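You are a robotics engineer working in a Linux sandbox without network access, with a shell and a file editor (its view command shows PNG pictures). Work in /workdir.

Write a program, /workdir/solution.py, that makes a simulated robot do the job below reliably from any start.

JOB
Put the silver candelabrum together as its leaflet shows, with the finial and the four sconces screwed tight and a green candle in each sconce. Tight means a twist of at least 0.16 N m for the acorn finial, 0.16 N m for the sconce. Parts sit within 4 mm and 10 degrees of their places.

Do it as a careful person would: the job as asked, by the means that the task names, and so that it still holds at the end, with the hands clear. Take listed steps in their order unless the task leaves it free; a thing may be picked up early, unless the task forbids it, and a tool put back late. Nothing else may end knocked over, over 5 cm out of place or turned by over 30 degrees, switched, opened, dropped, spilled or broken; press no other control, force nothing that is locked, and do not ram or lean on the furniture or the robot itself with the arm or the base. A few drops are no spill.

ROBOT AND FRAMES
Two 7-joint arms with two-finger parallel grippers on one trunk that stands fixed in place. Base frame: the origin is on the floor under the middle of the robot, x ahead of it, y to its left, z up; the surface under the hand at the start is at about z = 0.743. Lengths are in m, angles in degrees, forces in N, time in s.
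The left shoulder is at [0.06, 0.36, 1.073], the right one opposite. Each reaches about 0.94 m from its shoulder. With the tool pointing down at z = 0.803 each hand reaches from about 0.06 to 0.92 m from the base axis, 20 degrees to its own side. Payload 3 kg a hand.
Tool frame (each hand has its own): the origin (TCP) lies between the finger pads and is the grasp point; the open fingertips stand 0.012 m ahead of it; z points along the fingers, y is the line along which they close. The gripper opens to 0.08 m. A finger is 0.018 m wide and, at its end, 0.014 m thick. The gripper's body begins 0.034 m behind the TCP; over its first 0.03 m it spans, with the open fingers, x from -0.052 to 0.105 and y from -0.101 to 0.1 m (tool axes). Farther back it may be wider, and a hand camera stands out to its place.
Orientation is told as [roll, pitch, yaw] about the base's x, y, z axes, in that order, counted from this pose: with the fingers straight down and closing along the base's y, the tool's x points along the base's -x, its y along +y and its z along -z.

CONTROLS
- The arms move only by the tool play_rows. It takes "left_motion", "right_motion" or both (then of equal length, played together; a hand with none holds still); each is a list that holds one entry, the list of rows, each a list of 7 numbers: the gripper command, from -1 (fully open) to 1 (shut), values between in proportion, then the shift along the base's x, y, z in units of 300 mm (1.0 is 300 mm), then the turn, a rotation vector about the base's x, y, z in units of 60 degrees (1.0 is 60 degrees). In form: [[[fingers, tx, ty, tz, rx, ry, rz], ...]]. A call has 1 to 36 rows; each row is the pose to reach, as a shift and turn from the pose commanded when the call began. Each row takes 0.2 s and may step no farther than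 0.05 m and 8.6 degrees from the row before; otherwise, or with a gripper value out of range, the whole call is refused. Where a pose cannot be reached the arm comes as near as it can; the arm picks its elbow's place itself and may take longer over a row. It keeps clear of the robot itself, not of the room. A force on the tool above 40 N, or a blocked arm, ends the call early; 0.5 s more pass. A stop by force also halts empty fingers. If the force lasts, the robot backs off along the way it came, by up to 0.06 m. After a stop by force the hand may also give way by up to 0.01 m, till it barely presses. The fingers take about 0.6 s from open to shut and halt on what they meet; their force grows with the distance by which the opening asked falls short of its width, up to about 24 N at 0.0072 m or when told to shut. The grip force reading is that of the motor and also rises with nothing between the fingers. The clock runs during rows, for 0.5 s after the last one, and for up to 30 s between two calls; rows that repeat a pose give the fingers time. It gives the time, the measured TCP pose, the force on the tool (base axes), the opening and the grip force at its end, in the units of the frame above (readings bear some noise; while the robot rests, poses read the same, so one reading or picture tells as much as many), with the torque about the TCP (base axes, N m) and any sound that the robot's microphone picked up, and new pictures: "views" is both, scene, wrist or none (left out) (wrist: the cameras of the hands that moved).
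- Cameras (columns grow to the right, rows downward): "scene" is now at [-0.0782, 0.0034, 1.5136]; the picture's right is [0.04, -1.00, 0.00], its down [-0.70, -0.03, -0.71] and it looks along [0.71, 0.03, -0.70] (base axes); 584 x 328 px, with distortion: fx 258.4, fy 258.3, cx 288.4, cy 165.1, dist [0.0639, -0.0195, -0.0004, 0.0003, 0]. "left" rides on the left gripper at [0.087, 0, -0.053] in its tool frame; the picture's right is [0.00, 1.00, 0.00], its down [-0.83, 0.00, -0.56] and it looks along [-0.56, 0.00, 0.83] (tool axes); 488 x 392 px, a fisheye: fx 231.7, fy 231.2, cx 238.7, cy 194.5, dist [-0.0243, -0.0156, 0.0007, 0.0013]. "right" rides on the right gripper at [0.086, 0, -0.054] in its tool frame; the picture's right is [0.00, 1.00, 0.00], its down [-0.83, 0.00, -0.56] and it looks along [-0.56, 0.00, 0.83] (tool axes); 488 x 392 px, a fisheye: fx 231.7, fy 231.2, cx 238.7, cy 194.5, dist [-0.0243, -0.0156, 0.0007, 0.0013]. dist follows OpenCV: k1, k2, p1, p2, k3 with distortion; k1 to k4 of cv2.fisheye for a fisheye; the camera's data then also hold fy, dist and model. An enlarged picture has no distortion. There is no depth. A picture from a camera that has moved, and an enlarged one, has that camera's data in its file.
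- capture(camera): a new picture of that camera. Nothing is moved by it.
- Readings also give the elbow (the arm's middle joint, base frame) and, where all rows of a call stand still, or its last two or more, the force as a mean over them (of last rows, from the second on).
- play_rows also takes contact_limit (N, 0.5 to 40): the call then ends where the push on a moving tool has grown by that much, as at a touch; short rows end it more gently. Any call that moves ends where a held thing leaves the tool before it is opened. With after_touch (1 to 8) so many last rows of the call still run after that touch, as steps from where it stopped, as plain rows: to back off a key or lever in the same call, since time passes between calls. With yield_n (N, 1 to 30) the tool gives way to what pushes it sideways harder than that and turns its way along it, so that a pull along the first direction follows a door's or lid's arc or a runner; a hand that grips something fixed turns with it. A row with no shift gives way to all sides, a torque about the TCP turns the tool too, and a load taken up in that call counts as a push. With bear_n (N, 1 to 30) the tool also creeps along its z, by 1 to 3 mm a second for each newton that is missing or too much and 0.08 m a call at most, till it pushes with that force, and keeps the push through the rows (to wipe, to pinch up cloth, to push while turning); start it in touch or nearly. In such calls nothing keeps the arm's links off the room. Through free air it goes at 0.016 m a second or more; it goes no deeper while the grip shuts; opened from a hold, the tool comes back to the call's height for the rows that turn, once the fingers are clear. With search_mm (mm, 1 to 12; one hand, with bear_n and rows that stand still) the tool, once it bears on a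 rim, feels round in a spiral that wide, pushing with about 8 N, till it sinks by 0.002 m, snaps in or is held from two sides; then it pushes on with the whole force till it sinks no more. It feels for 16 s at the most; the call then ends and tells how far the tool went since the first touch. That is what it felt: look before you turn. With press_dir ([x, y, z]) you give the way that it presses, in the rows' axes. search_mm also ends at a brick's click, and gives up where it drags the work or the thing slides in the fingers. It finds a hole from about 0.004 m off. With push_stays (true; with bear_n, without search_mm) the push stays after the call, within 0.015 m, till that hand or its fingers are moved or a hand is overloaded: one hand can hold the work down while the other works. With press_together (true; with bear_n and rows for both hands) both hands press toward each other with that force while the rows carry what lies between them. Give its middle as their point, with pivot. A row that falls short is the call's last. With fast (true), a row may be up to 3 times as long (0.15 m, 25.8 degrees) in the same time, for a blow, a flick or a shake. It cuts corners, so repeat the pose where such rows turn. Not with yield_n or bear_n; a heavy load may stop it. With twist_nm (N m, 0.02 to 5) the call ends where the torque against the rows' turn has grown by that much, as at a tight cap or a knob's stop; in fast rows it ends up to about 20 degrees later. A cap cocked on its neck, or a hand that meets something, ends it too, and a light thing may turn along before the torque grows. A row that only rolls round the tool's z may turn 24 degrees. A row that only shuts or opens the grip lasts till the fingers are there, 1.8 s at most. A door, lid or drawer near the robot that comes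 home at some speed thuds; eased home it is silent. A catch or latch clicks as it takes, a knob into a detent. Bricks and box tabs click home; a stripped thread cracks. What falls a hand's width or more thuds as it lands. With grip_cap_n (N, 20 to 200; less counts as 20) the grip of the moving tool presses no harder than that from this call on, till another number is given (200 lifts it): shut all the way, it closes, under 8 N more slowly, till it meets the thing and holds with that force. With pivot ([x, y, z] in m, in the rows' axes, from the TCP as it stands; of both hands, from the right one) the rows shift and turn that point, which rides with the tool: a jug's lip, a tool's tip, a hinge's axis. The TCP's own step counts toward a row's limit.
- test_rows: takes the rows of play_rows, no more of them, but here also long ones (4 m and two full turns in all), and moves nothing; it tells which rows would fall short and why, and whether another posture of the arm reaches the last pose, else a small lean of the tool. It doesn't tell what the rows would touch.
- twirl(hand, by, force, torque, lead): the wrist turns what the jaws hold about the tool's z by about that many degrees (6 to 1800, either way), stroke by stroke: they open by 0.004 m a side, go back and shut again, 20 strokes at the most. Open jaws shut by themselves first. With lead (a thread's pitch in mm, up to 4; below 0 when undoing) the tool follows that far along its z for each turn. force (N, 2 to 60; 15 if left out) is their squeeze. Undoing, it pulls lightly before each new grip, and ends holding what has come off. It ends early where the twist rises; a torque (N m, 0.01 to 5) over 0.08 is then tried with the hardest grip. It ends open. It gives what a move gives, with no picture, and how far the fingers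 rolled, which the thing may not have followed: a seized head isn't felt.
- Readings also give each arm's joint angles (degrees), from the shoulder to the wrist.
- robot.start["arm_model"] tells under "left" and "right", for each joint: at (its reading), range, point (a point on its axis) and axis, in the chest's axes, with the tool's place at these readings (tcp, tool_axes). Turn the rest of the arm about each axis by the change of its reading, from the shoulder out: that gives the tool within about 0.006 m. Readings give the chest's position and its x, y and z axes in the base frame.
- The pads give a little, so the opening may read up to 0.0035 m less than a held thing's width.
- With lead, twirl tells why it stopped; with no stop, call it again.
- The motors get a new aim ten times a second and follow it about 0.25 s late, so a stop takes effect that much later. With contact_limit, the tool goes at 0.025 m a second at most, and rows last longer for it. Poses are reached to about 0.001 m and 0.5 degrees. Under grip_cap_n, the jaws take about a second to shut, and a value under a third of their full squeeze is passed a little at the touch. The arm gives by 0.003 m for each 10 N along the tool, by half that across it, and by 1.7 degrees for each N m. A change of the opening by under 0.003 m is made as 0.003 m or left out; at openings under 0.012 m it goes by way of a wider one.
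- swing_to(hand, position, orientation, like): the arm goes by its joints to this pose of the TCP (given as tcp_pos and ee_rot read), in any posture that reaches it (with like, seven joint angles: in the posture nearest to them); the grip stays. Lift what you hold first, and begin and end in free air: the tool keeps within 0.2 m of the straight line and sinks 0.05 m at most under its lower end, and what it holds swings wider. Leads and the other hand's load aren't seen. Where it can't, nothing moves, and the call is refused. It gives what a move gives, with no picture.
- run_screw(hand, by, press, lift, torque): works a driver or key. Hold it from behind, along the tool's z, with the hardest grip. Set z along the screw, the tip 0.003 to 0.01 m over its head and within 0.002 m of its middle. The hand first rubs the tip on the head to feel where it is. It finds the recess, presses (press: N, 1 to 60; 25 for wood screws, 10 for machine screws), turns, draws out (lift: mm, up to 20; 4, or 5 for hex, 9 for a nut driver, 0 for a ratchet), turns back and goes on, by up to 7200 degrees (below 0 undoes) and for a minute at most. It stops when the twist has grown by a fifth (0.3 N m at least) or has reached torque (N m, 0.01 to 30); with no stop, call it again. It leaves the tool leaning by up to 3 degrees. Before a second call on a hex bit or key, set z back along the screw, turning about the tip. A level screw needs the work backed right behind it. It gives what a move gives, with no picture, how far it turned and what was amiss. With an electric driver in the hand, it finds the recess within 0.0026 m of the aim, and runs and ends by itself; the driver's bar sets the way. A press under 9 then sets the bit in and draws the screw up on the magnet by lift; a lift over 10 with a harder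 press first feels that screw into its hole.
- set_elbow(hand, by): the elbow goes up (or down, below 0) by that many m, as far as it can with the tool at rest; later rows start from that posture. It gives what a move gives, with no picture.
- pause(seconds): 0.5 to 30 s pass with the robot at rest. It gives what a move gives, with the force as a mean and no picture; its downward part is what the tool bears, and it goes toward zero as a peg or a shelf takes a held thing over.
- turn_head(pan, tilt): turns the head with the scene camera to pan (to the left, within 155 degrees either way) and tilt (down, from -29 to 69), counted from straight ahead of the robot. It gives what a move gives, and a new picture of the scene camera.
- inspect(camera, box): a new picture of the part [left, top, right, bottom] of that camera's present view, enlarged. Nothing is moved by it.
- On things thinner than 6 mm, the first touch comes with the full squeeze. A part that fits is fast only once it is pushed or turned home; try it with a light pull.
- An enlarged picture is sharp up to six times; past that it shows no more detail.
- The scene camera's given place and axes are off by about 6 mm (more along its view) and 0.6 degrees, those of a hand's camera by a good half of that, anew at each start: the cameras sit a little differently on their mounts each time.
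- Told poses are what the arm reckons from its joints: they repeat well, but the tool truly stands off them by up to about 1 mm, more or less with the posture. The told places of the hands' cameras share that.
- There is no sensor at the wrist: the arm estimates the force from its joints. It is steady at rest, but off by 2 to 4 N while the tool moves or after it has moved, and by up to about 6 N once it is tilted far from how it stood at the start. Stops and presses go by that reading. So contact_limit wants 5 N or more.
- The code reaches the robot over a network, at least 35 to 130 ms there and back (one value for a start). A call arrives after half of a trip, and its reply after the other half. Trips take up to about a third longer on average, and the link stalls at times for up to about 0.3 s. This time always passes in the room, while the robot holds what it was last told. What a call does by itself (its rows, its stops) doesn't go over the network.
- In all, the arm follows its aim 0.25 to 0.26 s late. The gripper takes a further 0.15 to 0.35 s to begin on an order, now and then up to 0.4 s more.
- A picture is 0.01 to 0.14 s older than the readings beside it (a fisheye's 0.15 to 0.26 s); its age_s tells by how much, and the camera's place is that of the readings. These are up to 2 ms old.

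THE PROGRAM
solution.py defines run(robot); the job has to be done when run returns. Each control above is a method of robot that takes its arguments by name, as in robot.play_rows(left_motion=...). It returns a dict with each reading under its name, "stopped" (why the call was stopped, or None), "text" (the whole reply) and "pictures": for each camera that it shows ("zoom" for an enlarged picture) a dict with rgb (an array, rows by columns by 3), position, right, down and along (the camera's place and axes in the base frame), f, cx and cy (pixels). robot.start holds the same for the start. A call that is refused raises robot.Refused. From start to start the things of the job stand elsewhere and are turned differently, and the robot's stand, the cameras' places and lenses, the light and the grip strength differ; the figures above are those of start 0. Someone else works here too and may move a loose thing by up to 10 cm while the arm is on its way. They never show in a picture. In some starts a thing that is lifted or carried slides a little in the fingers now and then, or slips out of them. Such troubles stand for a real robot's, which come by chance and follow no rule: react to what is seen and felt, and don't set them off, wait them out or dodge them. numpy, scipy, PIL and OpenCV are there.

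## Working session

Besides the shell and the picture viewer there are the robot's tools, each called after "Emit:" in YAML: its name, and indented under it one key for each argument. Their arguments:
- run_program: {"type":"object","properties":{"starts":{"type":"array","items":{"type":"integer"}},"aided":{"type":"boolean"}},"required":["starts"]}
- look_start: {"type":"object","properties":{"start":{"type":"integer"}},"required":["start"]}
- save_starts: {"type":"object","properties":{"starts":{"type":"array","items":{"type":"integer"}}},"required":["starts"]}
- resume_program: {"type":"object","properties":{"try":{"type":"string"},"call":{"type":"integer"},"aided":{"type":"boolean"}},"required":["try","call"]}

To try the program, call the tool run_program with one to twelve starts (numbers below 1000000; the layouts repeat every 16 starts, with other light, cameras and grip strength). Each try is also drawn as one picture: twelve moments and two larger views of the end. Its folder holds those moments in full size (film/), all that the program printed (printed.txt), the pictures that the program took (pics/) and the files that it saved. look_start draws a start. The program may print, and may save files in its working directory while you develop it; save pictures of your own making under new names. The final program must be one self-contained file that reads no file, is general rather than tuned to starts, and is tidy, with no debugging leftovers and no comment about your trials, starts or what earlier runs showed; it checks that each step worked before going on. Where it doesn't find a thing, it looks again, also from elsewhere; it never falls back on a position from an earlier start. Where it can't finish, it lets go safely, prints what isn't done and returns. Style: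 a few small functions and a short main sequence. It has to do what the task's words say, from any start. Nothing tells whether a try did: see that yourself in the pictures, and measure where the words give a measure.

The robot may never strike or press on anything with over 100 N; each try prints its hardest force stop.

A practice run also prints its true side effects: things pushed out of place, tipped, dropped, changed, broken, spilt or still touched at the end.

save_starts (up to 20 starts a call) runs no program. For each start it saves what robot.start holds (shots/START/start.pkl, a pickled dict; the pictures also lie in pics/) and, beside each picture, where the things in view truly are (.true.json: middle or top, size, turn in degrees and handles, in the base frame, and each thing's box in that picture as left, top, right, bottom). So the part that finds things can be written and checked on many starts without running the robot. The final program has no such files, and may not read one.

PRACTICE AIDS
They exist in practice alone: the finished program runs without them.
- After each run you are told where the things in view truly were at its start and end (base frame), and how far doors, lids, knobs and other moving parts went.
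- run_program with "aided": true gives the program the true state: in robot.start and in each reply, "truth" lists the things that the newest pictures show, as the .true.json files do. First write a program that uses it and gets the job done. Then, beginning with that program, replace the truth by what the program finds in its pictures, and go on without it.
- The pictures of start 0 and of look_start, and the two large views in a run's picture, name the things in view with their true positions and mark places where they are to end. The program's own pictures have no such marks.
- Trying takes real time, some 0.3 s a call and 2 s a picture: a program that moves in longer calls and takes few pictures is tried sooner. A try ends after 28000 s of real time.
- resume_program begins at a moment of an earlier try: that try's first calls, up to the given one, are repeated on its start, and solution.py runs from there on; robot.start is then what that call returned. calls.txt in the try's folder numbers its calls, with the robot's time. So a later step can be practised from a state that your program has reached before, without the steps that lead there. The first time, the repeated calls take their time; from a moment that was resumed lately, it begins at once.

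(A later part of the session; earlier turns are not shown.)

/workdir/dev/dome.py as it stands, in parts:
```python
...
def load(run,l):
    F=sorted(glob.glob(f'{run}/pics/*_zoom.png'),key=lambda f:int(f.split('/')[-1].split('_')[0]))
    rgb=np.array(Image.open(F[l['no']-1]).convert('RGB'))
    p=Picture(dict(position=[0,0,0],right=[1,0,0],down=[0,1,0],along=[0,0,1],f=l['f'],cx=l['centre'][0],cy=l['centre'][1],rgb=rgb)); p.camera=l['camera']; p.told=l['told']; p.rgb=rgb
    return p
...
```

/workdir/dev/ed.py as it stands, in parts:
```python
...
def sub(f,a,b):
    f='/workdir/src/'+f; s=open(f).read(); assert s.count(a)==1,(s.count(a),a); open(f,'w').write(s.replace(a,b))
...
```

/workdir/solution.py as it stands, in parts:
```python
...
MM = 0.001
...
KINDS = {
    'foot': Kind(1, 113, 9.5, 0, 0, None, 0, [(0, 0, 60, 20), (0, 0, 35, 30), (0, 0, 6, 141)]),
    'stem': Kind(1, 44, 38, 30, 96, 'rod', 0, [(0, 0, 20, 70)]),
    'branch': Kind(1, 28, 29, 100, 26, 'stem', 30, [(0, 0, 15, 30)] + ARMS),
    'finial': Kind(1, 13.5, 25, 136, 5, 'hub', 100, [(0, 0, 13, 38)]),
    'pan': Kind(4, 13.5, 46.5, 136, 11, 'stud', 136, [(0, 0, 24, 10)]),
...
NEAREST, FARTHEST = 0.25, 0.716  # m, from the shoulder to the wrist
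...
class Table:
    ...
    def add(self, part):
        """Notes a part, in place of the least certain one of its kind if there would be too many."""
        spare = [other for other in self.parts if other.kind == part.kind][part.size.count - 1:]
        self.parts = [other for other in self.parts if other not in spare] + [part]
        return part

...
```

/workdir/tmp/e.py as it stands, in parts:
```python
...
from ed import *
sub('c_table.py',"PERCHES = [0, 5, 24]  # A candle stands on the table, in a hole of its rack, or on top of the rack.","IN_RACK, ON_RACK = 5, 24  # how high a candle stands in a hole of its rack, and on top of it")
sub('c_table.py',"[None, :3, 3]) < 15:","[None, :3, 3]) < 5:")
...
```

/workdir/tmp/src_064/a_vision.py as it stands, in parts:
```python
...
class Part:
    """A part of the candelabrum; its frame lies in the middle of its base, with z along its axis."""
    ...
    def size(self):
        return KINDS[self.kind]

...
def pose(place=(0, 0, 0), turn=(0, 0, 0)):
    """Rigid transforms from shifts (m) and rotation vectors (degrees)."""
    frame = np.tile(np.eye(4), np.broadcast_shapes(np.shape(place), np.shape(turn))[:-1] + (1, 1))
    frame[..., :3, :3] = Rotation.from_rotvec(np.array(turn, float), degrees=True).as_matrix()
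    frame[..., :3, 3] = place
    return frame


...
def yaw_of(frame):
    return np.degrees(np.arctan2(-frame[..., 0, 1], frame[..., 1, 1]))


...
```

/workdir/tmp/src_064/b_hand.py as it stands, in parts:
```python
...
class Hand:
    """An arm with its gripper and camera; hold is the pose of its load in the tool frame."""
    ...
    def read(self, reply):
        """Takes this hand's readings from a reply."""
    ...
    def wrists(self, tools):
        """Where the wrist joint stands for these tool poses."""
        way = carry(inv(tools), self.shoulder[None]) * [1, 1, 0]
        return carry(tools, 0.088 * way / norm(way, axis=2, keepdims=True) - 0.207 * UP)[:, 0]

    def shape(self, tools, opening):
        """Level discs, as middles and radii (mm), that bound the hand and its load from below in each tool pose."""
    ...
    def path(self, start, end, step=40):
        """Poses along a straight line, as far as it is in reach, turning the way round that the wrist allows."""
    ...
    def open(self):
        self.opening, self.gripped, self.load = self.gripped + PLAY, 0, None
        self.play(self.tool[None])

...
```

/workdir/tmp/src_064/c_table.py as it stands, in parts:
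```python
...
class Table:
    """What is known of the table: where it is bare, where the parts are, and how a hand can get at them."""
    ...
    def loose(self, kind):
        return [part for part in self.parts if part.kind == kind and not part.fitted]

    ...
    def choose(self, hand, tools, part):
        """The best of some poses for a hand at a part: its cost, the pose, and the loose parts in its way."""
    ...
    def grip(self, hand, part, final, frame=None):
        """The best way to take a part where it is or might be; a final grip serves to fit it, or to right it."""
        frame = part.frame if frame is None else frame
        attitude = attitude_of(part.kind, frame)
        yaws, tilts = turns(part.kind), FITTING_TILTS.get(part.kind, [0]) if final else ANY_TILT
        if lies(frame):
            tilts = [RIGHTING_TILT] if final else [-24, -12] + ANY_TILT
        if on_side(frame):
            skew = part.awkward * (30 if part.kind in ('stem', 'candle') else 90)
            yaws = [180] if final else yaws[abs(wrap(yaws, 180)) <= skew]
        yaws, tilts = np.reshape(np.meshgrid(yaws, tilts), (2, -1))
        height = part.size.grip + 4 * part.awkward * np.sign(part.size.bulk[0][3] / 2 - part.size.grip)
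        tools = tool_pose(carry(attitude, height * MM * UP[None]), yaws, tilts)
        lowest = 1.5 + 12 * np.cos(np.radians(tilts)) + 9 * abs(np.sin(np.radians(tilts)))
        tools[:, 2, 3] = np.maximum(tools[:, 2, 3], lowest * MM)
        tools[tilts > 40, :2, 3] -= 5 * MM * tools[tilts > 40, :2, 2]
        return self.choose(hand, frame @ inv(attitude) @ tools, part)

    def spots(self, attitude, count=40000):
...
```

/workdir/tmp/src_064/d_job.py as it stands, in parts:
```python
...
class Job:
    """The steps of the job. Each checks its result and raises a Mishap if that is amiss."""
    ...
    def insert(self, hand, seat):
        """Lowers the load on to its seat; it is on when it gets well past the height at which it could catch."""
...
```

Emit:
run_program:
  starts: [82000,82001,82002,82003,82004,82005,82006,82007,82008,82009,82010,82011]

```text
start 82000: the program ran to its end; ended at 1644 s after 855 calls; force stops 0; side effects: none; picture: runs/064_start82000/film.png
truly, at the start (base frame, m): candelabrum foot middle [0.712, 0.133, 0.801], turned -82.0 degrees; baluster stem middle [0.649, 0.259, 0.766], turned -79.0 degrees; four-armed branch middle [0.778, 0.331, 0.753], turned -103.0 degrees; drip pan middle [0.63, 0.018, 0.736], turned -75.0 degrees; green candle middle [0.597, -0.184, 0.786], turned -86.0 degrees; drip pan middle [0.705, 0.007, 0.736], turned -101.0 degrees; green candle middle [0.657, -0.18, 0.786], turned -86.0 degrees; drip pan middle [0.776, 0.0, 0.736], turned -82.0 degrees; green candle middle [0.717, -0.176, 0.786], turned -86.0 degrees; drip pan middle [0.868, 0.027, 0.736], turned -94.0 degrees; green candle middle [0.777, -0.172, 0.786], turned -86.0 degrees; acorn finial middle [0.627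, 0.372, 0.75], turned -104.0 degrees; sconce middle [0.565, 0.003, 0.75], turned -106.0 degrees; sconce middle [0.725, -0.109, 0.75], turned -74.0 degrees; sconce middle [0.776, -0.072, 0.75], turned -53.0 degrees; sconce middle [0.866, -0.075, 0.75], turned -72.0 degrees
truly, at the end (base frame, m): candelabrum foot middle [0.679, -0.459, 0.801], turned -127.0 degrees; baluster stem middle [0.679, -0.459, 0.796], turned -132.0 degrees; four-armed branch middle [0.679, -0.459, 0.853], turned 142.0 degrees; drip pan middle [0.69, -0.542, 0.872], turned -119.0 degrees; green candle middle [0.668, -0.375, 0.935], turned -102.0 degrees; drip pan middle [0.763, -0.449, 0.872], turned -109.0 degrees; green candle middle [0.595, -0.47, 0.935], turned -110.0 degrees; drip pan middle [0.595, -0.469, 0.872], turned -149.0 degrees; green candle middle [0.69, -0.544, 0.935], turned -81.0 degrees; drip pan middle [0.668, -0.376, 0.872], turned -172.0 degrees; green candle middle [0.763, -0.448, 0.935], turned -170.0 degrees; acorn finial middle [0.679, -0.459, 0.88], turned 66.0 degrees; sconce middle [0.763, -0.448, 0.888], turned -132.0 degrees; sconce middle [0.594, -0.47, 0.888], turned -24.0 degrees; sconce middle [0.69, -0.543, 0.888], turned -118.0 degrees; sconce middle [0.668, -0.375, 0.888], turned -131.0 degrees
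Setback: the fingers missed the pan
The candelabrum is complete.

start 82001: the program ran to its end; ended at 1462 s after 781 calls; force stops 0; side effects: none; picture: runs/064_start82001/film.png
truly, at the start (base frame, m): candelabrum foot middle [0.702, 0.118, 0.813], turned -90.0 degrees; baluster stem middle [0.602, 0.221, 0.778], turned -75.0 degrees; four-armed branch middle [0.775, 0.286, 0.765], turned -91.0 degrees; drip pan middle [0.564, 0.035, 0.748], turned -100.0 degrees; green candle middle [0.655, -0.178, 0.798], turned -84.0 degrees; drip pan middle [0.68, -0.009, 0.748], turned -95.0 degrees; green candle middle [0.715, -0.172, 0.798], turned -84.0 degrees; drip pan middle [0.765, -0.005, 0.748], turned -76.0 degrees; green candle middle [0.775, -0.166, 0.798], turned -84.0 degrees; drip pan middle [0.849, 0.082, 0.748], turned -122.0 degrees; green candle middle [0.834, -0.159, 0.798], turned -84.0 degrees; acorn finial middle [0.572, 0.322, 0.762], turned -93.0 degrees; sconce middle [0.6, -0.106, 0.762], turned -77.0 degrees; sconce middle [0.697, -0.086, 0.762], turned -96.0 degrees; sconce middle [0.752, -0.081, 0.762], turned -48.0 degrees; sconce middle [0.867, -0.085, 0.762], turned -76.0 degrees
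truly, at the end (base frame, m): candelabrum foot middle [0.659, -0.473, 0.813], turned -143.0 degrees; baluster stem middle [0.659, -0.472, 0.808], turned -138.0 degrees; four-armed branch middle [0.66, -0.472, 0.865], turned 127.0 degrees; drip pan middle [0.744, -0.484, 0.883], turned -153.0 degrees; green candle middle [0.672, -0.389, 0.946], turned -101.0 degrees; drip pan middle [0.648, -0.556, 0.883], turned 152.0 degrees; green candle middle [0.576, -0.46, 0.946], turned -109.0 degrees; drip pan middle [0.576, -0.461, 0.883], turned -175.0 degrees; green candle middle [0.647, -0.557, 0.946], turned -124.0 degrees; drip pan middle [0.672, -0.39, 0.883], turned -173.0 degrees; green candle middle [0.744, -0.485, 0.946], turned -88.0 degrees; acorn finial middle [0.659, -0.473, 0.892], turned 160.0 degrees; sconce middle [0.743, -0.485, 0.899], turned -111.0 degrees; sconce middle [0.576, -0.46, 0.899], turned -64.0 degrees; sconce middle [0.647, -0.556, 0.899], turned -31.0 degrees; sconce middle [0.672, -0.388, 0.899], turned -119.0 degrees
Setback: the fingers missed the sconce
The candelabrum is complete.

start 82002: the program ran to its end; ended at 1532 s after 815 calls; force stops 0; side effects: none; picture: runs/064_start82002/film.png
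truly, at the start (base frame, m): candelabrum foot middle [0.759, 0.094, 0.802], turned -75.0 degrees; baluster stem middle [0.636, 0.208, 0.766], turned -94.0 degrees; four-armed branch middle [0.812, 0.285, 0.753], turned -102.0 degrees; drip pan middle [0.654, -0.039, 0.736], turned -88.0 degrees; green candle middle [0.625, -0.182, 0.786], turned -94.0 degrees; drip pan middle [0.611, 0.092, 0.736], turned -123.0 degrees; green candle middle [0.685, -0.186, 0.786], turned -94.0 degrees; drip pan middle [0.729, -0.043, 0.736], turned -91.0 degrees; green candle middle [0.745, -0.19, 0.786], turned -94.0 degrees; drip pan middle [0.831, -0.029, 0.736], turned -120.0 degrees; green candle middle [0.804, -0.194, 0.786], turned -94.0 degrees; acorn finial middle [0.589, 0.296, 0.75], turned -114.0 degrees; sconce middle [0.605, -0.099, 0.75], turned -108.0 degrees; sconce middle [0.651, 0.021, 0.75], turned -111.0 degrees; sconce middle [0.733, -0.112, 0.75], turned -108.0 degrees; sconce middle [0.923, -0.138, 0.75], turned -120.0 degrees
truly, at the end (base frame, m): candelabrum foot middle [0.658, -0.456, 0.802], turned -111.0 degrees; baluster stem middle [0.657, -0.456, 0.796], turned -172.0 degrees; four-armed branch middle [0.658, -0.456, 0.853], turned 159.0 degrees; drip pan middle [0.581, -0.49, 0.872], turned 170.0 degrees; green candle middle [0.625, -0.182, 0.786], turned -94.0 degrees; drip pan middle [0.736, -0.422, 0.872], turned -140.0 degrees; green candle middle [0.685, -0.186, 0.786], turned -94.0 degrees; drip pan middle [0.693, -0.533, 0.872], turned -59.0 degrees; green candle middle [0.745, -0.19, 0.786], turned -94.0 degrees; drip pan middle [0.623, -0.379, 0.872], turned -154.0 degrees; green candle middle [0.804, -0.194, 0.786], turned -94.0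 degrees; acorn finial middle [0.658, -0.456, 0.88], turned 147.0 degrees; sconce middle [0.693, -0.534, 0.888], turned 171.0 degrees; sconce middle [0.735, -0.421, 0.888], turned -159.0 degrees; sconce middle [0.58, -0.491, 0.888], turned -97.0 degrees; sconce middle [0.923, -0.138, 0.75], turned -120.0 degrees
Setback: the pan is not seen where it is expected
Setback: there is no way to grip the sconce
Setback: there is no way to grip the sconce
Setback: there is no way to grip the sconce
Setback: there is no way to grip the sconce
Setback: there is no way to grip the sconce
Setback: there is no way to grip the sconce
Setback: there is no way to grip the sconce
Setback: there is no way to grip the sconce
Setback: there is no way to grip the sconce
Setback: there is no way to grip the sconce
Setback: there is no way to grip the sconce
Setback: there is no way to grip the sconce
Not fitted: sconce, candle, candle, candle, candle

start 82003: the program ran to its end; ended at 1426 s after 753 calls; force stops 0; side effects: none; picture: runs/064_start82003/film.png
truly, at the start (base frame, m): candelabrum foot middle [0.764, 0.022, 0.808], turned -86.0 degrees; baluster stem middle [0.661, 0.17, 0.773], turned -93.0 degrees; four-armed branch middle [0.846, 0.205, 0.76], turned -85.0 degrees; drip pan middle [0.633, -0.084, 0.743], turned -96.0 degrees; green candle middle [0.638, -0.239, 0.793], turned -97.0 degrees; drip pan middle [0.705, -0.1, 0.743], turned -94.0 degrees; green candle middle [0.698, -0.247, 0.793], turned -97.0 degrees; drip pan middle [0.784, -0.097, 0.743], turned -122.0 degrees; green candle middle [0.757, -0.255, 0.793], turned -97.0 degrees; drip pan middle [0.877, -0.082, 0.743], turned -106.0 degrees; green candle middle [0.817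, -0.263, 0.793], turned -97.0 degrees; acorn finial middle [0.678, 0.274, 0.757], turned -108.0 degrees; sconce middle [0.558, -0.115, 0.757], turned -73.0 degrees; sconce middle [0.66, -0.158, 0.757], turned -68.0 degrees; sconce middle [0.772, -0.178, 0.757], turned -89.0 degrees; sconce middle [0.875, -0.182, 0.757], turned -94.0 degrees
truly, at the end (base frame, m): candelabrum foot middle [0.596, -0.556, 0.808], turned -122.0 degrees; baluster stem middle [0.597, -0.557, 0.803], turned 179.0 degrees; four-armed branch middle [0.596, -0.556, 0.86], turned -123.0 degrees; drip pan middle [0.514, -0.573, 0.878], turned 164.0 degrees; green candle middle [0.579, -0.473, 0.941], turned -122.0 degrees; drip pan middle [0.615, -0.638, 0.879], turned -134.0 degrees; green candle middle [0.514, -0.573, 0.941], turned -128.0 degrees; drip pan middle [0.679, -0.539, 0.879], turned -96.0 degrees; green candle middle [0.614, -0.639, 0.941], turned -129.0 degrees; drip pan middle [0.579, -0.474, 0.878], turned -116.0 degrees; green candle middle [0.68, -0.538, 0.941], turned -138.0 degrees; acorn finial middle [0.596, -0.556, 0.887], turned 149.0 degrees; sconce middle [0.679, -0.538, 0.894], turned -129.0 degrees; sconce middle [0.614, -0.639, 0.894], turned -42.0 degrees; sconce middle [0.513, -0.574, 0.894], turned -53.0 degrees; sconce middle [0.579, -0.473, 0.894], turned -136.0 degrees
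The candelabrum is complete.

start 82004: the program ran to its end; ended at 1408 s after 764 calls; force stops 0; side effects: none; picture: runs/064_start82004/film.png
truly, at the start (base frame, m): candelabrum foot middle [0.729, -0.003, 0.804], turned -107.0 degrees; baluster stem middle [0.653, 0.151, 0.769], turned -119.0 degrees; four-armed branch middle [0.829, 0.211, 0.756], turned -117.0 degrees; drip pan middle [0.598, 0.013, 0.739], turned -109.0 degrees; green candle middle [0.574, -0.258, 0.789], turned -103.0 degrees; drip pan middle [0.709, -0.119, 0.739], turned -91.0 degrees; green candle middle [0.633, -0.271, 0.789], turned -103.0 degrees; drip pan middle [0.784, -0.129, 0.739], turned -96.0 degrees; green candle middle [0.691, -0.284, 0.789], turned -103.0 degrees; drip pan middle [0.872, -0.02, 0.739], turned -123.0 degrees; green candle middle [0.75, -0.298, 0.789], turned -103.0 degrees; acorn finial middle [0.665, 0.234, 0.753], turned -77.0 degrees; sconce middle [0.594, -0.181, 0.753], turned -80.0 degrees; sconce middle [0.672, -0.176, 0.753], turned -109.0 degrees; sconce middle [0.797, -0.2, 0.753], turned -78.0 degrees; sconce middle [0.856, -0.209, 0.753], turned -77.0 degrees
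truly, at the end (base frame, m): candelabrum foot middle [0.615, -0.555, 0.804], turned -133.0 degrees; baluster stem middle [0.614, -0.555, 0.799], turned -179.0 degrees; four-armed branch middle [0.615, -0.555, 0.856], turned 136.0 degrees; drip pan middle [0.699, -0.554, 0.875], turned -167.0 degrees; green candle middle [0.613, -0.471, 0.938], turned -131.0 degrees; drip pan middle [0.617, -0.64, 0.875], turned -142.0 degrees; green candle middle [0.53, -0.557, 0.938], turned -131.0 degrees; drip pan middle [0.53, -0.557, 0.875], turned 161.0 degrees; green candle middle [0.617, -0.64, 0.938], turned -139.0 degrees; drip pan middle [0.612, -0.472, 0.875], turned -159.0 degrees; green candle middle [0.7, -0.553, 0.938], turned -124.0 degrees; acorn finial middle [0.615, -0.555, 0.883], turned -165.0 degrees; sconce middle [0.617, -0.64, 0.891], turned -56.0 degrees; sconce middle [0.53, -0.557, 0.891], turned -67.0 degrees; sconce middle [0.7, -0.553, 0.891], turned -127.0 degrees; sconce middle [0.613, -0.471, 0.891], turned -107.0 degrees
The candelabrum is complete.

start 82005: the program ran to its end; ended at 1580 s after 847 calls; force stops 0; side effects: none; picture: runs/064_start82005/film.png
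truly, at the start (base frame, m): candelabrum foot middle [0.781, 0.106, 0.81], turned -93.0 degrees; baluster stem middle [0.623, 0.203, 0.774], turned -84.0 degrees; four-armed branch middle [0.786, 0.299, 0.761], turned -80.0 degrees; drip pan middle [0.639, -0.085, 0.744], turned -100.0 degrees; green candle middle [0.643, -0.182, 0.794], turned -83.0 degrees; drip pan middle [0.646, 0.068, 0.744], turned -54.0 degrees; green candle middle [0.703, -0.174, 0.794], turned -83.0 degrees; drip pan middle [0.722, -0.014, 0.744], turned -88.0 degrees; green candle middle [0.762, -0.166, 0.794], turned -83.0 degrees; drip pan middle [0.832, -0.031, 0.744], turned -121.0 degrees; green candle middle [0.822, -0.159, 0.794], turned -83.0 degrees; acorn finial middle [0.677, 0.253, 0.758], turned -85.0 degrees; sconce middle [0.573, -0.009, 0.758], turned -54.0 degrees; sconce middle [0.717, -0.096, 0.758], turned -94.0 degrees; sconce middle [0.814, -0.1, 0.758], turned -84.0 degrees; sconce middle [0.902, -0.115, 0.758], turned -87.0 degrees
truly, at the end (base frame, m): candelabrum foot middle [0.665, -0.463, 0.81], turned -114.0 degrees; baluster stem middle [0.666, -0.463, 0.804], turned -152.0 degrees; four-armed branch middle [0.665, -0.463, 0.861], turned 66.0 degrees; drip pan middle [0.587, -0.494, 0.88], turned -94.0 degrees; green candle middle [0.745, -0.432, 0.943], turned -107.0 degrees; drip pan middle [0.744, -0.433, 0.88], turned -78.0 degrees; green candle middle [0.696, -0.542, 0.943], turned -145.0 degrees; drip pan middle [0.697, -0.542, 0.88], turned -59.0 degrees; green candle middle [0.587, -0.494, 0.943], turned -160.0 degrees; drip pan middle [0.634, -0.385, 0.88], turned -177.0 degrees; green candle middle [0.635, -0.384, 0.943], turned -103.0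 degrees; acorn finial middle [0.665, -0.463, 0.888], turned -174.0 degrees; sconce middle [0.744, -0.432, 0.896], turned -120.0 degrees; sconce middle [0.696, -0.542, 0.896], turned -63.0 degrees; sconce middle [0.586, -0.494, 0.896], turned 165.0 degrees; sconce middle [0.634, -0.384, 0.896], turned -94.0 degrees
Setback: the stem has slipped
The candelabrum is complete.

start 82006: the program ran to its end; ended at 1535 s after 806 calls; force stops 0; side effects: none; picture: runs/064_start82006/film.png
truly, at the start (base frame, m): candelabrum foot middle [0.734, 0.031, 0.807], turned -78.0 degrees; baluster stem middle [0.702, 0.193, 0.772], turned -98.0 degrees; four-armed branch middle [0.836, 0.225, 0.759], turned -80.0 degrees; drip pan middle [0.643, -0.099, 0.742], turned -66.0 degrees; green candle middle [0.645, -0.228, 0.792], turned -96.0 degrees; drip pan middle [0.716, -0.102, 0.742], turned -92.0 degrees; green candle middle [0.705, -0.235, 0.792], turned -96.0 degrees; drip pan middle [0.787, -0.102, 0.742], turned -84.0 degrees; green candle middle [0.765, -0.242, 0.792], turned -96.0 degrees; drip pan middle [0.873, -0.033, 0.742], turned -77.0 degrees; green candle middle [0.824, -0.249, 0.792], turned -96.0 degrees; acorn finial middle [0.647, 0.272, 0.756], turned -84.0 degrees; sconce middle [0.57, -0.102, 0.756], turned -75.0 degrees; sconce middle [0.685, -0.168, 0.756], turned -85.0 degrees; sconce middle [0.809, -0.168, 0.756], turned -95.0 degrees; sconce middle [0.92, -0.193, 0.756], turned -82.0 degrees
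truly, at the end (base frame, m): candelabrum foot middle [0.616, -0.506, 0.807], turned -125.0 degrees; baluster stem middle [0.615, -0.506, 0.802], turned 176.0 degrees; four-armed branch middle [0.616, -0.506, 0.859], turned -125.0 degrees; drip pan middle [0.7, -0.493, 0.878], turned -64.0 degrees; green candle middle [0.602, -0.423, 0.941], turned -116.0 degrees; drip pan middle [0.631, -0.589, 0.878], turned -141.0 degrees; green candle middle [0.532, -0.521, 0.941], turned -124.0 degrees; drip pan middle [0.533, -0.52, 0.878], turned 167.0 degrees; green candle middle [0.7, -0.493, 0.941], turned -109.0 degrees; drip pan middle [0.602, -0.423, 0.878], turned -115.0 degrees; green candle middle [0.63, -0.59, 0.941], turned -171.0 degrees; acorn finial middle [0.616, -0.506, 0.886], turned -164.0 degrees; sconce middle [0.7, -0.492, 0.894], turned -137.0 degrees; sconce middle [0.532, -0.52, 0.894], turned -50.0 degrees; sconce middle [0.63, -0.59, 0.894], turned -52.0 degrees; sconce middle [0.602, -0.423, 0.894], turned -114.0 degrees
The candelabrum is complete.

start 82007: the program ran to its end; ended at 1345 s after 677 calls; force stops 0; side effects: none; picture: runs/064_start82007/film.png
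truly, at the start (base frame, m): candelabrum foot middle [0.774, 0.027, 0.816], turned -107.0 degrees; baluster stem middle [0.634, 0.063, 0.78], turned -59.0 degrees; four-armed branch middle [0.832, 0.248, 0.767], turned -97.0 degrees; drip pan middle [0.627, -0.077, 0.75], turned -97.0 degrees; green candle middle [0.603, -0.226, 0.8], turned -96.0 degrees; drip pan middle [0.698, -0.081, 0.75], turned -93.0 degrees; green candle middle [0.663, -0.232, 0.8], turned -96.0 degrees; drip pan middle [0.789, -0.097, 0.75], turned -94.0 degrees; green candle middle [0.722, -0.239, 0.8], turned -96.0 degrees; drip pan middle [0.865, -0.101, 0.75], turned -102.0 degrees; green candle middle [0.782, -0.245, 0.8], turned -96.0 degrees; acorn finial middle [0.726, 0.139, 0.764], turned -124.0 degrees; sconce middle [0.558, -0.069, 0.764], turned -125.0 degrees; sconce middle [0.586, -0.136, 0.764], turned -89.0 degrees; sconce middle [0.704, -0.14, 0.764], turned -76.0 degrees; sconce middle [0.823, -0.166, 0.764], turned -84.0 degrees
truly, at the end (base frame, m): candelabrum foot middle [0.611, -0.527, 0.816], turned -156.0 degrees; baluster stem middle [0.61, -0.527, 0.81], turned -132.0 degrees; four-armed branch middle [0.61, -0.528, 0.867], turned 114.0 degrees; drip pan middle [0.58, -0.606, 0.886], turned -140.0 degrees; green candle middle [0.642, -0.449, 0.949], turned -117.0 degrees; drip pan middle [0.532, -0.496, 0.886], turned 164.0 degrees; green candle middle [0.532, -0.497, 0.949], turned -125.0 degrees; drip pan middle [0.689, -0.559, 0.886], turned -94.0 degrees; green candle middle [0.58, -0.607, 0.949], turned -124.0 degrees; drip pan middle [0.641, -0.449, 0.886], turned -115.0 degrees; green candle middle [0.69, -0.559, 0.949], turned -117.0 degrees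; acorn finial middle [0.611, -0.527, 0.894], turned 153.0 degrees; sconce middle [0.579, -0.607, 0.902], turned 168.0 degrees; sconce middle [0.689, -0.559, 0.902], turned 125.0 degrees; sconce middle [0.641, -0.449, 0.902], turned -18.0 degrees; sconce middle [0.531, -0.497, 0.902], turned -126.0 degrees
The candelabrum is complete.

start 82008: the program ran to its end; ended at 1500 s after 793 calls; force stops 0; side effects: none; picture: runs/064_start82008/film.png
truly, at the start (base frame, m): candelabrum foot middle [0.795, 0.034, 0.81], turned -123.0 degrees; baluster stem middle [0.693, 0.169, 0.774], turned -109.0 degrees; four-armed branch middle [0.828, 0.243, 0.761], turned -86.0 degrees; drip pan middle [0.638, -0.002, 0.744], turned -95.0 degrees; green candle middle [0.583, -0.227, 0.794], turned -102.0 degrees; drip pan middle [0.715, -0.098, 0.744], turned -89.0 degrees; green candle middle [0.642, -0.239, 0.794], turned -102.0 degrees; drip pan middle [0.792, -0.093, 0.744], turned -94.0 degrees; green candle middle [0.701, -0.252, 0.794], turned -102.0 degrees; drip pan middle [0.857, -0.097, 0.744], turned -95.0 degrees; green candle middle [0.759, -0.265, 0.794], turned -102.0 degrees; acorn finial middle [0.637, 0.193, 0.758], turned -126.0 degrees; sconce middle [0.643, -0.149, 0.758], turned -77.0 degrees; sconce middle [0.705, -0.169, 0.758], turned -82.0 degrees; sconce middle [0.776, -0.163, 0.758], turned -95.0 degrees; sconce middle [0.839, -0.159, 0.758], turned -64.0 degrees
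truly, at the end (base frame, m): candelabrum foot middle [0.619, -0.541, 0.81], turned -176.0 degrees; baluster stem middle [0.618, -0.541, 0.804], turned 179.0 degrees; four-armed branch middle [0.619, -0.542, 0.861], turned -86.0 degrees; drip pan middle [0.684, -0.596, 0.88], turned -150.0 degrees; green candle middle [0.675, -0.478, 0.943], turned -128.0 degrees; drip pan middle [0.564, -0.605, 0.88], turned -119.0 degrees; green candle middle [0.555, -0.486, 0.943], turned -135.0 degrees; drip pan middle [0.555, -0.485, 0.88], turned -68.0 degrees; green candle middle [0.564, -0.606, 0.943], turned -135.0 degrees; drip pan middle [0.674, -0.479, 0.88], turned -157.0 degrees; green candle middle [0.684, -0.597, 0.943], turned -158.0 degrees; acorn finial middle [0.619, -0.541, 0.888], turned 155.0 degrees; sconce middle [0.555, -0.486, 0.896], turned -35.0 degrees; sconce middle [0.675, -0.478, 0.896], turned -27.0 degrees; sconce middle [0.564, -0.606, 0.896], turned -148.0 degrees; sconce middle [0.683, -0.597, 0.896], turned -110.0 degrees
The candelabrum is complete.

start 82009: the program ran to its end; ended at 1276 s after 658 calls; force stops 0; side effects: none; picture: runs/064_start82009/film.png
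truly, at the start (base frame, m): candelabrum foot middle [0.712, 0.018, 0.817], turned -96.0 degrees; baluster stem middle [0.672, 0.164, 0.782], turned -80.0 degrees; four-armed branch middle [0.817, 0.206, 0.769], turned -101.0 degrees; drip pan middle [0.613, -0.093, 0.752], turned -128.0 degrees; green candle middle [0.546, -0.305, 0.802], turned -78.0 degrees; drip pan middle [0.7, -0.112, 0.752], turned -96.0 degrees; green candle middle [0.605, -0.292, 0.802], turned -78.0 degrees; drip pan middle [0.77, -0.131, 0.752], turned -89.0 degrees; green candle middle [0.663, -0.28, 0.802], turned -78.0 degrees; drip pan middle [0.851, -0.011, 0.752], turned -131.0 degrees; green candle middle [0.722, -0.267, 0.802], turned -78.0 degrees; acorn finial middle [0.605, 0.178, 0.766], turned -132.0 degrees; sconce middle [0.578, -0.168, 0.766], turned -98.0 degrees; sconce middle [0.673, -0.175, 0.766], turned -94.0 degrees; sconce middle [0.777, -0.196, 0.766], turned -87.0 degrees; sconce middle [0.828, -0.21, 0.766], turned -82.0 degrees
truly, at the end (base frame, m): candelabrum foot middle [0.597, -0.584, 0.817], turned -150.0 degrees; baluster stem middle [0.596, -0.584, 0.812], turned -135.0 degrees; four-armed branch middle [0.597, -0.584, 0.869], turned -152.0 degrees; drip pan middle [0.678, -0.609, 0.887], turned 133.0 degrees; green candle middle [0.621, -0.502, 0.95], turned -101.0 degrees; drip pan middle [0.573, -0.664, 0.888], turned -150.0 degrees; green candle middle [0.516, -0.56, 0.95], turned -109.0 degrees; drip pan middle [0.516, -0.559, 0.888], turned 172.0 degrees; green candle middle [0.573, -0.666, 0.95], turned -117.0 degrees; drip pan middle [0.622, -0.503, 0.888], turned -173.0 degrees; green candle middle [0.679, -0.608, 0.95], turned -132.0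 degrees; acorn finial middle [0.597, -0.584, 0.896], turned 142.0 degrees; sconce middle [0.678, -0.608, 0.903], turned -179.0 degrees; sconce middle [0.621, -0.503, 0.903], turned -61.0 degrees; sconce middle [0.516, -0.56, 0.903], turned -136.0 degrees; sconce middle [0.573, -0.665, 0.903], turned -123.0 degrees
The candelabrum is complete.

start 82010: the program ran to its end; ended at 1601 s after 856 calls; force stops 0; side effects: none; picture: runs/064_start82010/film.png
truly, at the start (base frame, m): candelabrum foot middle [0.727, 0.016, 0.82], turned -78.0 degrees; baluster stem middle [0.642, 0.19, 0.785], turned -80.0 degrees; four-armed branch middle [0.846, 0.21, 0.772], turned -88.0 degrees; drip pan middle [0.556, -0.075, 0.755], turned -84.0 degrees; green candle middle [0.554, -0.288, 0.805], turned -74.0 degrees; drip pan middle [0.68, -0.098, 0.755], turned -98.0 degrees; green candle middle [0.611, -0.271, 0.805], turned -74.0 degrees; drip pan middle [0.775, -0.105, 0.755], turned -95.0 degrees; green candle middle [0.669, -0.254, 0.805], turned -74.0 degrees; drip pan middle [0.861, -0.052, 0.755], turned -97.0 degrees; green candle middle [0.727, -0.237, 0.805], turned -74.0 degrees; acorn finial middle [0.579, 0.237, 0.769], turned -90.0 degrees; sconce middle [0.552, -0.146, 0.769], turned -66.0 degrees; sconce middle [0.63, -0.16, 0.769], turned -97.0 degrees; sconce middle [0.715, -0.167, 0.769], turned -95.0 degrees; sconce middle [0.795, -0.168, 0.769], turned -119.0 degrees
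truly, at the end (base frame, m): candelabrum foot middle [0.599, -0.586, 0.82], turned -114.0 degrees; baluster stem middle [0.6, -0.586, 0.815], turned -170.0 degrees; four-armed branch middle [0.6, -0.586, 0.872], turned 157.0 degrees; drip pan middle [0.522, -0.616, 0.891], turned -173.0 degrees; green candle middle [0.568, -0.507, 0.954], turned -95.0 degrees; drip pan middle [0.679, -0.555, 0.891], turned 149.0 degrees; green candle middle [0.521, -0.617, 0.954], turned -103.0 degrees; drip pan middle [0.631, -0.663, 0.891], turned 152.0 degrees; green candle middle [0.631, -0.665, 0.954], turned -149.0 degrees; drip pan middle [0.568, -0.507, 0.891], turned -142.0 degrees; green candle middle [0.679, -0.554, 0.954], turned -96.0 degrees; acorn finial middle [0.599, -0.586, 0.899], turned 84.0 degrees; sconce middle [0.678, -0.554, 0.907], turned -123.0 degrees; sconce middle [0.631, -0.665, 0.907], turned -91.0 degrees; sconce middle [0.568, -0.507, 0.907], turned -59.0 degrees; sconce middle [0.521, -0.617, 0.907], turned -176.0 degrees
Setback: the foot does not stand where it was put
Setback: the foot has slipped
Setback: the branch has slipped
Setback: the pan has slipped
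The candelabrum is complete.

start 82011: the program ran to its end; ended at 1787 s after 982 calls; force stops 1, the hardest at 40 N; side effects: none; picture: runs/064_start82011/film.png
truly, at the start (base frame, m): candelabrum foot middle [0.776, -0.011, 0.805], turned -101.0 degrees; baluster stem middle [0.589, 0.034, 0.77], turned -73.0 degrees; four-armed branch middle [0.837, 0.168, 0.757], turned -99.0 degrees; drip pan middle [0.635, -0.05, 0.74], turned -96.0 degrees; green candle middle [0.64, -0.275, 0.79], turned -95.0 degrees; drip pan middle [0.688, -0.132, 0.74], turned -84.0 degrees; green candle middle [0.7, -0.281, 0.79], turned -95.0 degrees; drip pan middle [0.775, -0.132, 0.74], turned -130.0 degrees; green candle middle [0.76, -0.287, 0.79], turned -95.0 degrees; drip pan middle [0.895, -0.104, 0.74], turned -73.0 degrees; green candle middle [0.819, -0.292, 0.79], turned -95.0 degrees; acorn finial middle [0.716, 0.107, 0.754], turned -102.0 degrees; sconce middle [0.547, -0.175, 0.754], turned -93.0 degrees; sconce middle [0.676, -0.194, 0.754], turned -71.0 degrees; sconce middle [0.762, -0.211, 0.754], turned -117.0 degrees; sconce middle [0.858, -0.213, 0.754], turned -113.0 degrees
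truly, at the end (base frame, m): candelabrum foot middle [0.598, -0.571, 0.805], turned -152.0 degrees; baluster stem middle [0.598, -0.57, 0.8], turned -143.0 degrees; four-armed branch middle [0.598, -0.571, 0.857], turned 119.0 degrees; drip pan middle [0.68, -0.594, 0.876], turned -134.0 degrees; green candle middle [0.623, -0.49, 0.939], turned -119.0 degrees; drip pan middle [0.574, -0.652, 0.876], turned -147.0 degrees; green candle middle [0.517, -0.547, 0.939], turned -127.0 degrees; drip pan middle [0.517, -0.546, 0.876], turned 179.0 degrees; green candle middle [0.575, -0.652, 0.939], turned -134.0 degrees; drip pan middle [0.623, -0.49, 0.876], turned -121.0 degrees; green candle middle [0.68, -0.595, 0.939], turned -82.0 degrees; acorn finial middle [0.598, -0.571, 0.884], turned -177.0 degrees; sconce middle [0.68, -0.595, 0.892], turned -148.0 degrees; sconce middle [0.574, -0.652, 0.892], turned -58.0 degrees; sconce middle [0.517, -0.547, 0.892], turned -123.0 degrees; sconce middle [0.622, -0.49, 0.892], turned -164.0 degrees
Setback: the fingers missed the pan
Setback: the pan has slipped
Setback: the pan has slipped
Setback: the sconce has slipped
The candelabrum is complete.
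```

```bash
cd /workdir && ls runs/064_start82002/pics | tail -10; cat runs/064_start82002/pics/$(ls runs/064_start82002/pics | grep json | tail -1); echo; cat dev/sheet.py; ls dev; n=$(ls runs/064_start82002/pics/*_zoom.png | wc -l); echo $n; grep -v "play_rows$\|inspect$" runs/064_start82011/calls.txt | cut -c1-200 | head -50
```

```text
862_zoom.json
862_zoom.png
864_zoom.json
864_zoom.png
866_zoom.json
866_zoom.png
868_zoom.json
868_zoom.png
870_zoom.json
870_zoom.png
{"position": [0.5948, -0.4583, 1.0427], "right": [-0.9298, 0.3682, -0.001], "down": [0.304, 0.7692, 0.562], "along": [0.2077, 0.5222, -0.8272], "f": 1161.7, "cx": 236.7, "cy": 275.0, "age_s": 0.203}
import sys,glob
from PIL import Image,ImageDraw
run,a,b=sys.argv[1],int(sys.argv[2]),int(sys.argv[3]); S=int(sys.argv[4]) if len(sys.argv)>4 else 200
F=sorted(glob.glob(f'runs/{run}/pics/*_zoom.png'),key=lambda f:int(f.split('/')[-1].split('_')[0]))
calls=[l.split()[0] for l in open(f'runs/{run}/calls.txt') if 'inspect' in l][-len(F):]
n=1600//S; sel=list(range(a-1,min(b,len(F))))
c=Image.new('RGB',(min(n,len(sel))*S,-(-len(sel)//n)*S)); d=ImageDraw.Draw(c)
for i,k in enumerate(sel):
    c.paste(Image.open(F[k]).convert('RGB').resize((S,S)),(S*(i%n),S*(i//n))); d.text((S*(i%n)+3,S*(i//n)+3),f'#{k+1} c{calls[k]}',fill='yellow')
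c.save('tmp/v.png')
charts.py
charts2.py
ctx.sh
dome.py
dome2.py
e1.py
e10.py
e11.py
e12.py
e2.py
e20.py
e21.py
e3.py
e4.py
e5.py
e6.py
e7.py
e8.py
e9.py
ed.py
edge.py
edge2.py
fake.py
fin.py
fin2.py
first.py
fk.py
flip.py
flips.py
hooks.py
hooks0.py
kin.py
lay.py
lib0.py
lib1.py
lint.py
ly.py
ly2.py
ly3.py
ly4.py
meas.py
meas2.py
meas3.py
pans.py
past.py
retries.py
seat.py
seqs.py
sheet.py
shorts.py
show.py
skew.py
slips.py
spot.py
sum.py
sum2.py
t1.py
t10.py
t11.py
t12.py
t13.py
t14.py
t15.py
t16.py
t2.py
t3.py
t4.py
t5.py
t6.py
t7.py
t8.py
t9.py
tr.py
undo.py
undo2.py
veto.py
vis.py
wax.py
wide.py
123
1 1.2 s pause
2 2.2 s pause
21 31.0 s set_elbow
26 37.1 s set_elbow
51 113.1 s set_elbow
129 270.2 s set_elbow
131 273.0 s set_elbow
133 274.1 s set_elbow
289 563.1 s pause
291 565.2 s pause
316 619.4 s pause
318 621.6 s pause
367 722.5 s pause
369 724.6 s pause
427 841.5 s set_elbow
504 969.1 s set_elbow
736 1348.2 s pause
738 1350.4 s pause
980 1783.8 s pause
981 1784.8 s pause
```

View /workdir/runs/064_start82002/film.png

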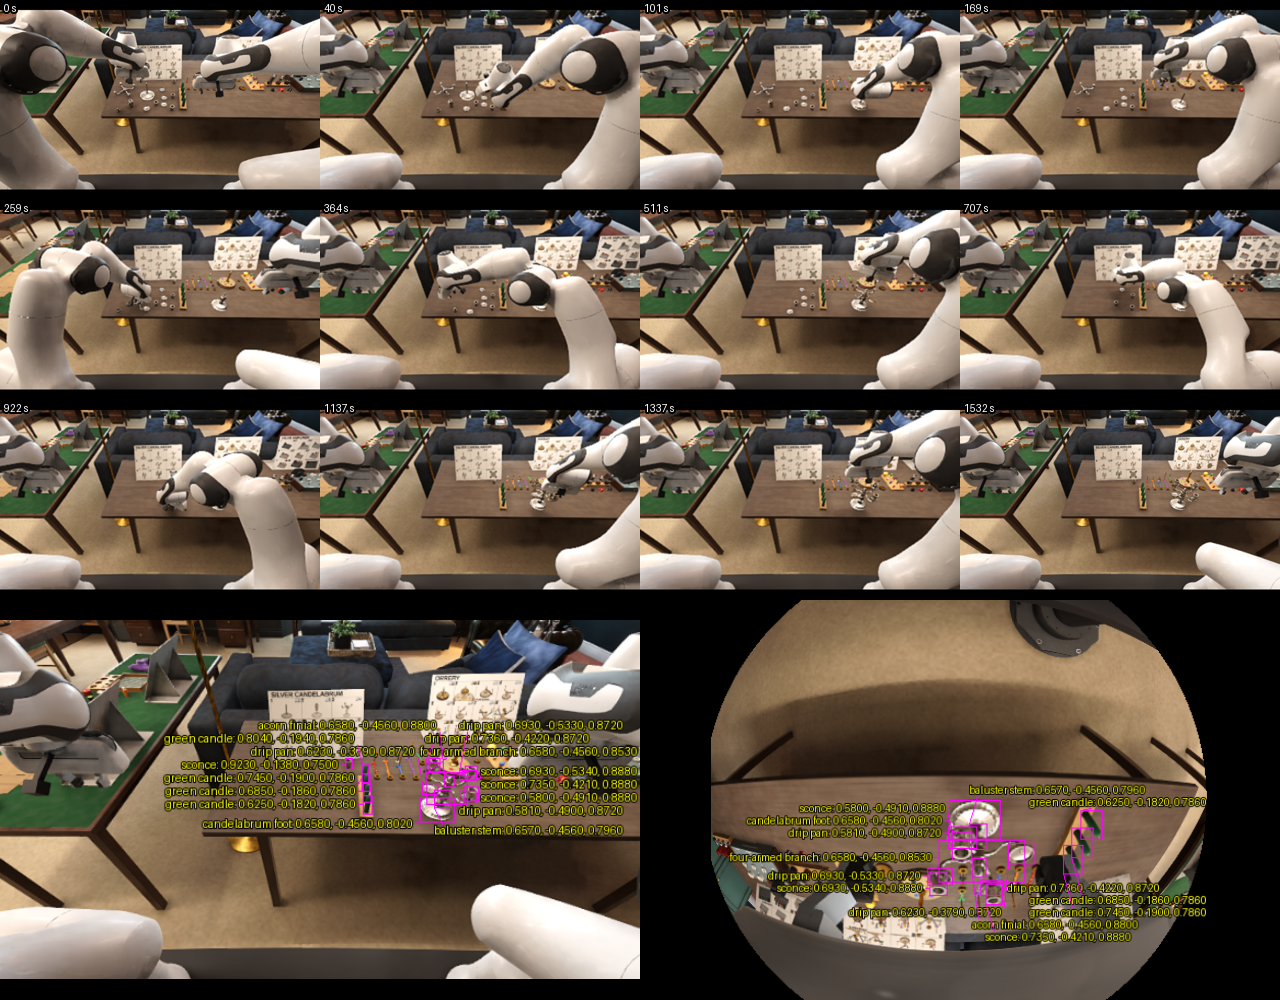

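```bash
cd /workdir && cat > dev/far.py <<'E'
import sys,pickle,time,re,glob,importlib; sys.path[:0]=['.','tmp']; sys.dont_write_bytecode=True
import numpy as np
np.set_printoptions(suppress=True,precision=3,linewidth=200)
class R: start=pickle.load(open('shots/300/start.pkl','rb'))
def state(S,d):
    K={k[:2]:k for k in S.KINDS}
    L=pickle.load(open(f'{d}/log.pkl','rb'))
    c=[l for l in L if l['name']=='chart'][0]
    tr=open(f'{d}/trace.txt').read().split('\n')
    line=[l for l in tr if 'SURVEY' in l][0]
    parts=[S.Part(K[k],S.pose([*map(float,v.split()),c['level']+.005*(k=='ca')])) for k,v in re.findall(r' (\w\w)\[([^\]]*)\]',line)]
    spot=np.array([l for l in tr[:[i for i,l in enumerate(tr) if 'stem' in l and 'PICK' in l][0]] if 'SPOT' in l][-1].split('[')[-1].strip(']').split(),float)
    for p in parts:
        if p.kind in('foot','stem','branch','finial'): p.frame=S.pose(spot+p.size.level*S.MM*S.UP); p.fitted=True
    job=S.Job(R); T=job.table=S.Table(S.yaw_of(c['axes']),c['edge']); T.bare,T.heights,T.level=c['bare'],c['heights'],c['level']; T.parts=parts
    if T.bare.shape!=T.grid.shape[:2]: T.grid=T.grid[:len(T.bare)]; T.bare=T.bare[:len(T.grid)]; T.heights=T.heights[:len(T.grid)]
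    job.hands=job.main,job.helper=[S.Hand(R,s) for s in ['right','left'][::-1 if S.yaw_of(T.axes)>20 else 1]]
    return job,T
if __name__=='__main__':
  for m in sys.argv[2:]:
    S=importlib.import_module(m); job,T=state(S,'runs/'+sys.argv[1]); print(m)
    p=max(T.loose('sconce'),key=lambda p:p.frame[0,3]); T.parts=[q for q in T.parts if q is p or q.kind not in('pan','sconce')]
    def show(p,ind=''):
        for h in job.hands:
            c,t,b=T.grip(h,p,False)
            print(ind,p.kind,p.frame[:2,3],h.side,round(c,1),t is not None and (round(S.yaw_of(t)),round(np.degrees(np.arccos(-t[2,2])))),[(q.kind,q.frame[:2,3]) for q in b])
        c,t,b=min((T.grip(h,p,False) for h in job.hands),key=lambda w:w[0])
        if b and len(ind)<6: p.waiting=True; show(b[0],ind+'  '); p.waiting=False
    show(p)
E
python3 dev/far.py 063_start402 solution_056 solution_064; grep -n "PICK right sconce \[ *0.9" -B4 runs/047_start402/trace.txt runs/043_start306/trace.txt | cut -c1-160
```

```text
solution_056
 sconce [ 0.922 -0.136] right 408.3 (-165, 50) [('candle', array([ 0.805, -0.193])), ('candle', array([ 0.745, -0.189])), ('candle', array([ 0.625, -0.181])), ('candle', array([ 0.685, -0.185]))]
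 sconce [ 0.922 -0.136] left inf False []
   candle [ 0.805 -0.193] right 1.5 (30, 0) []
   candle [ 0.805 -0.193] left inf False []
solution_064
 sconce [ 0.922 -0.136] right 408.3 (-165, 50) [('candle', array([ 0.805, -0.193])), ('candle', array([ 0.745, -0.189])), ('candle', array([ 0.625, -0.181])), ('candle', array([ 0.685, -0.185]))]
 sconce [ 0.922 -0.136] left inf False []
   candle [ 0.805 -0.193] right 1.5 (30, 0) []
   candle [ 0.805 -0.193] left inf False []
runs/047_start402/trace.txt-97-[596 1134s]   #52 candle 0.68 d [-0.6 -0.4  0. ] 0.0 err [-0.7  0.9  0.6] tilt 0
runs/047_start402/trace.txt-98-[596 1134s] PICK right candle [ 0.684 -0.185  0.814] y-1 t0
runs/047_start402/trace.txt-99-[602 1145s] SPOT [0.592 0.01  0.733]
runs/047_start402/trace.txt-100-[615 1171s]   #53 sconce 0.83 d [ 1.8 -0.5  0. ] 0.0 err [-0.6  1.5  0.6] tilt 0
runs/047_start402/trace.txt:101:[615 1171s] PICK right sconce [ 0.919 -0.136  0.761] y158 t50
--
runs/043_start306/trace.txt-111-[668 1285s]   #62 candle 0.65 d [-1.7  0.1  0. ] 0.0 err [-1.3  0.1  1.1] tilt 0
runs/043_start306/trace.txt-112-[668 1285s] PICK right candle [ 0.684 -0.186  0.831] y-1 t0
runs/043_start306/trace.txt-113-[674 1296s] SPOT [ 0.616 -0.675  0.75 ]
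runs/043_start306/trace.txt-114-[690 1338s]   #63 sconce 0.81 d [-1.2  1.3  0. ] 0.0 err [-0.2  1.1  1.1] tilt 0
runs/043_start306/trace.txt:115:[690 1338s] PICK right sconce [ 0.919 -0.136  0.778] y158 t45
```

```bash
cd /workdir && cat > dev/margin.py <<'E'
import sys,pickle,glob,json; sys.path[:0]=['.']; sys.dont_write_bytecode=True
from solution import *
np.set_printoptions(suppress=True,precision=3,linewidth=200)
out=[];lv=[]
for d in sorted(glob.glob('shots/*')):
    try: S=pickle.load(open(d+'/start.pkl','rb'))
    except Exception: continue
    class R: start=S
    H=[Hand(R,s) for s in('left','right')]; T={}
    for f in glob.glob(d+'/**/*.true.json',recursive=True):
        j=json.load(open(f)); j=j if isinstance(j,list) else j.get('things',j.get('truth'))
        for t in j:
            if t['name'].split()[-1] in KINDS: T[tuple(t['centre'])]=t['name'].split()[-1]
    lv+=[c[2]-.005 for c,k in T.items() if k=='pan'][:1]
    for c,k in T.items():
        p=np.array([*c[:2],.728+max(KINDS[k].grip,16)*MM])
        out.append((round((min(norm(p-h.shoulder) for h in H)-.225-FARTHEST)/MM,1),int(d[6:])%16,d[6:],k,c[:2]))
print(min(lv),max(lv)); seen=set()
for o in sorted(out,reverse=True):
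    key=(o[1],o[3],round(o[4][0],1),round(o[4][1],1))
    if key not in seen and o[0]>-18: print(o); seen.add(key)
E
python3 dev/margin.py
```

```text
0.73 0.75
(np.float64(4.9), 2, '370', 'sconce', (0.923, -0.138))
(np.float64(-1.1), 4, '340', 'pan', (0.872, -0.02))
(np.float64(-3.4), 8, '392', 'pan', (0.862, 0.003))
(np.float64(-5.0), 6, '342', 'pan', (0.873, -0.033))
(np.float64(-6.2), 12, '300', 'pan', (0.899, -0.112))
(np.float64(-7.1), 0, '384', 'pan', (0.868, 0.027))
(np.float64(-7.6), 11, '347', 'pan', (0.895, -0.104))
(np.float64(-8.5), 5, '5', 'sconce', (0.902, -0.115))
(np.float64(-9.3), 6, '342', 'sconce', (0.92, -0.193))
(np.float64(-10.2), 15, '15', 'pan', (0.858, -0.012))
(np.float64(-15.9), 9, '313', 'pan', (0.851, -0.011))
(np.float64(-17.2), 3, '339', 'pan', (0.877, -0.082))
```

```bash
cd /workdir && grep -n "inspect" runs/064_start82011/calls.txt | awk '{print NR": "$1}' | awk -F: '$2>255 && $2<400 || $2>720 && $2<800' | tr '\n' ' '; grep -c . runs/064_start82011/calls.txt; grep -i "stop\|force" runs/064_start82011/calls.txt | head; ls runs/064_start82011; ls runs/064_start82011/pics/*_zoom.png | wc -l
```

```text
29: 257:257 30: 261:261 31: 271:271 32: 279:279 33: 283:283 34: 295:295 35: 297:297 36: 299:299 37: 301:301 38: 303:303 39: 305:305 40: 309:309 41: 322:322 42: 324:324 43: 326:326 44: 328:328 45: 330:330 46: 332:332 47: 336:336 48: 346:346 49: 355:355 50: 360:360 51: 374:374 52: 376:376 53: 378:378 54: 380:380 55: 382:382 56: 384:384 57: 388:388 71: 728:728 72: 742:742 73: 744:744 74: 746:746 75: 748:748 76: 750:750 77: 752:752 78: 756:756 79: 761:761 80: 766:766 81: 771:771 82: 776:776 83: 781:781 84: 786:786 85: 791:791 982
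calls.txt
film
film.png
pics
printed.txt
solution.py
102
```

```bash
cd /workdir && python3 - <<'E'
import sys; sys.path.insert(0,'dev')
from ed import sub
sub('c_table.py','''        tools[tilts > 40, :2, 3] -= 5 * MM * tools[tilts > 40, :2, 2]
        return self.choose(hand, frame @ inv(attitude) @ tools, part)
''','''        tools = frame @ inv(attitude) @ tools
        # What the arm lacks in reach is made up by gripping nearer to the fingertips.
        lack = (norm(hand.wrists(tools) - hand.shoulder, axis=1).min() - FARTHEST) / MM
        tools[tilts > 40, :2, 3] -= np.interp(lack, [0, 5], [5, 11]) * MM * tools[tilts > 40, :2, 2]
        return self.choose(hand, tools, part)
''')
E
./build.sh; python3 dev/far.py 063_start402 solution; python3 dev/sheet.py 064_start82011 70 93
```

```text
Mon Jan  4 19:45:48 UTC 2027
solution
 sconce [ 0.922 -0.136] right 408.0 (-165, 45) [('candle', array([ 0.805, -0.193])), ('candle', array([ 0.745, -0.189])), ('candle', array([ 0.625, -0.181])), ('candle', array([ 0.685, -0.185]))]
 sconce [ 0.922 -0.136] left inf False []
   candle [ 0.805 -0.193] right 1.5 (30, 0) []
   candle [ 0.805 -0.193] left inf False []
```

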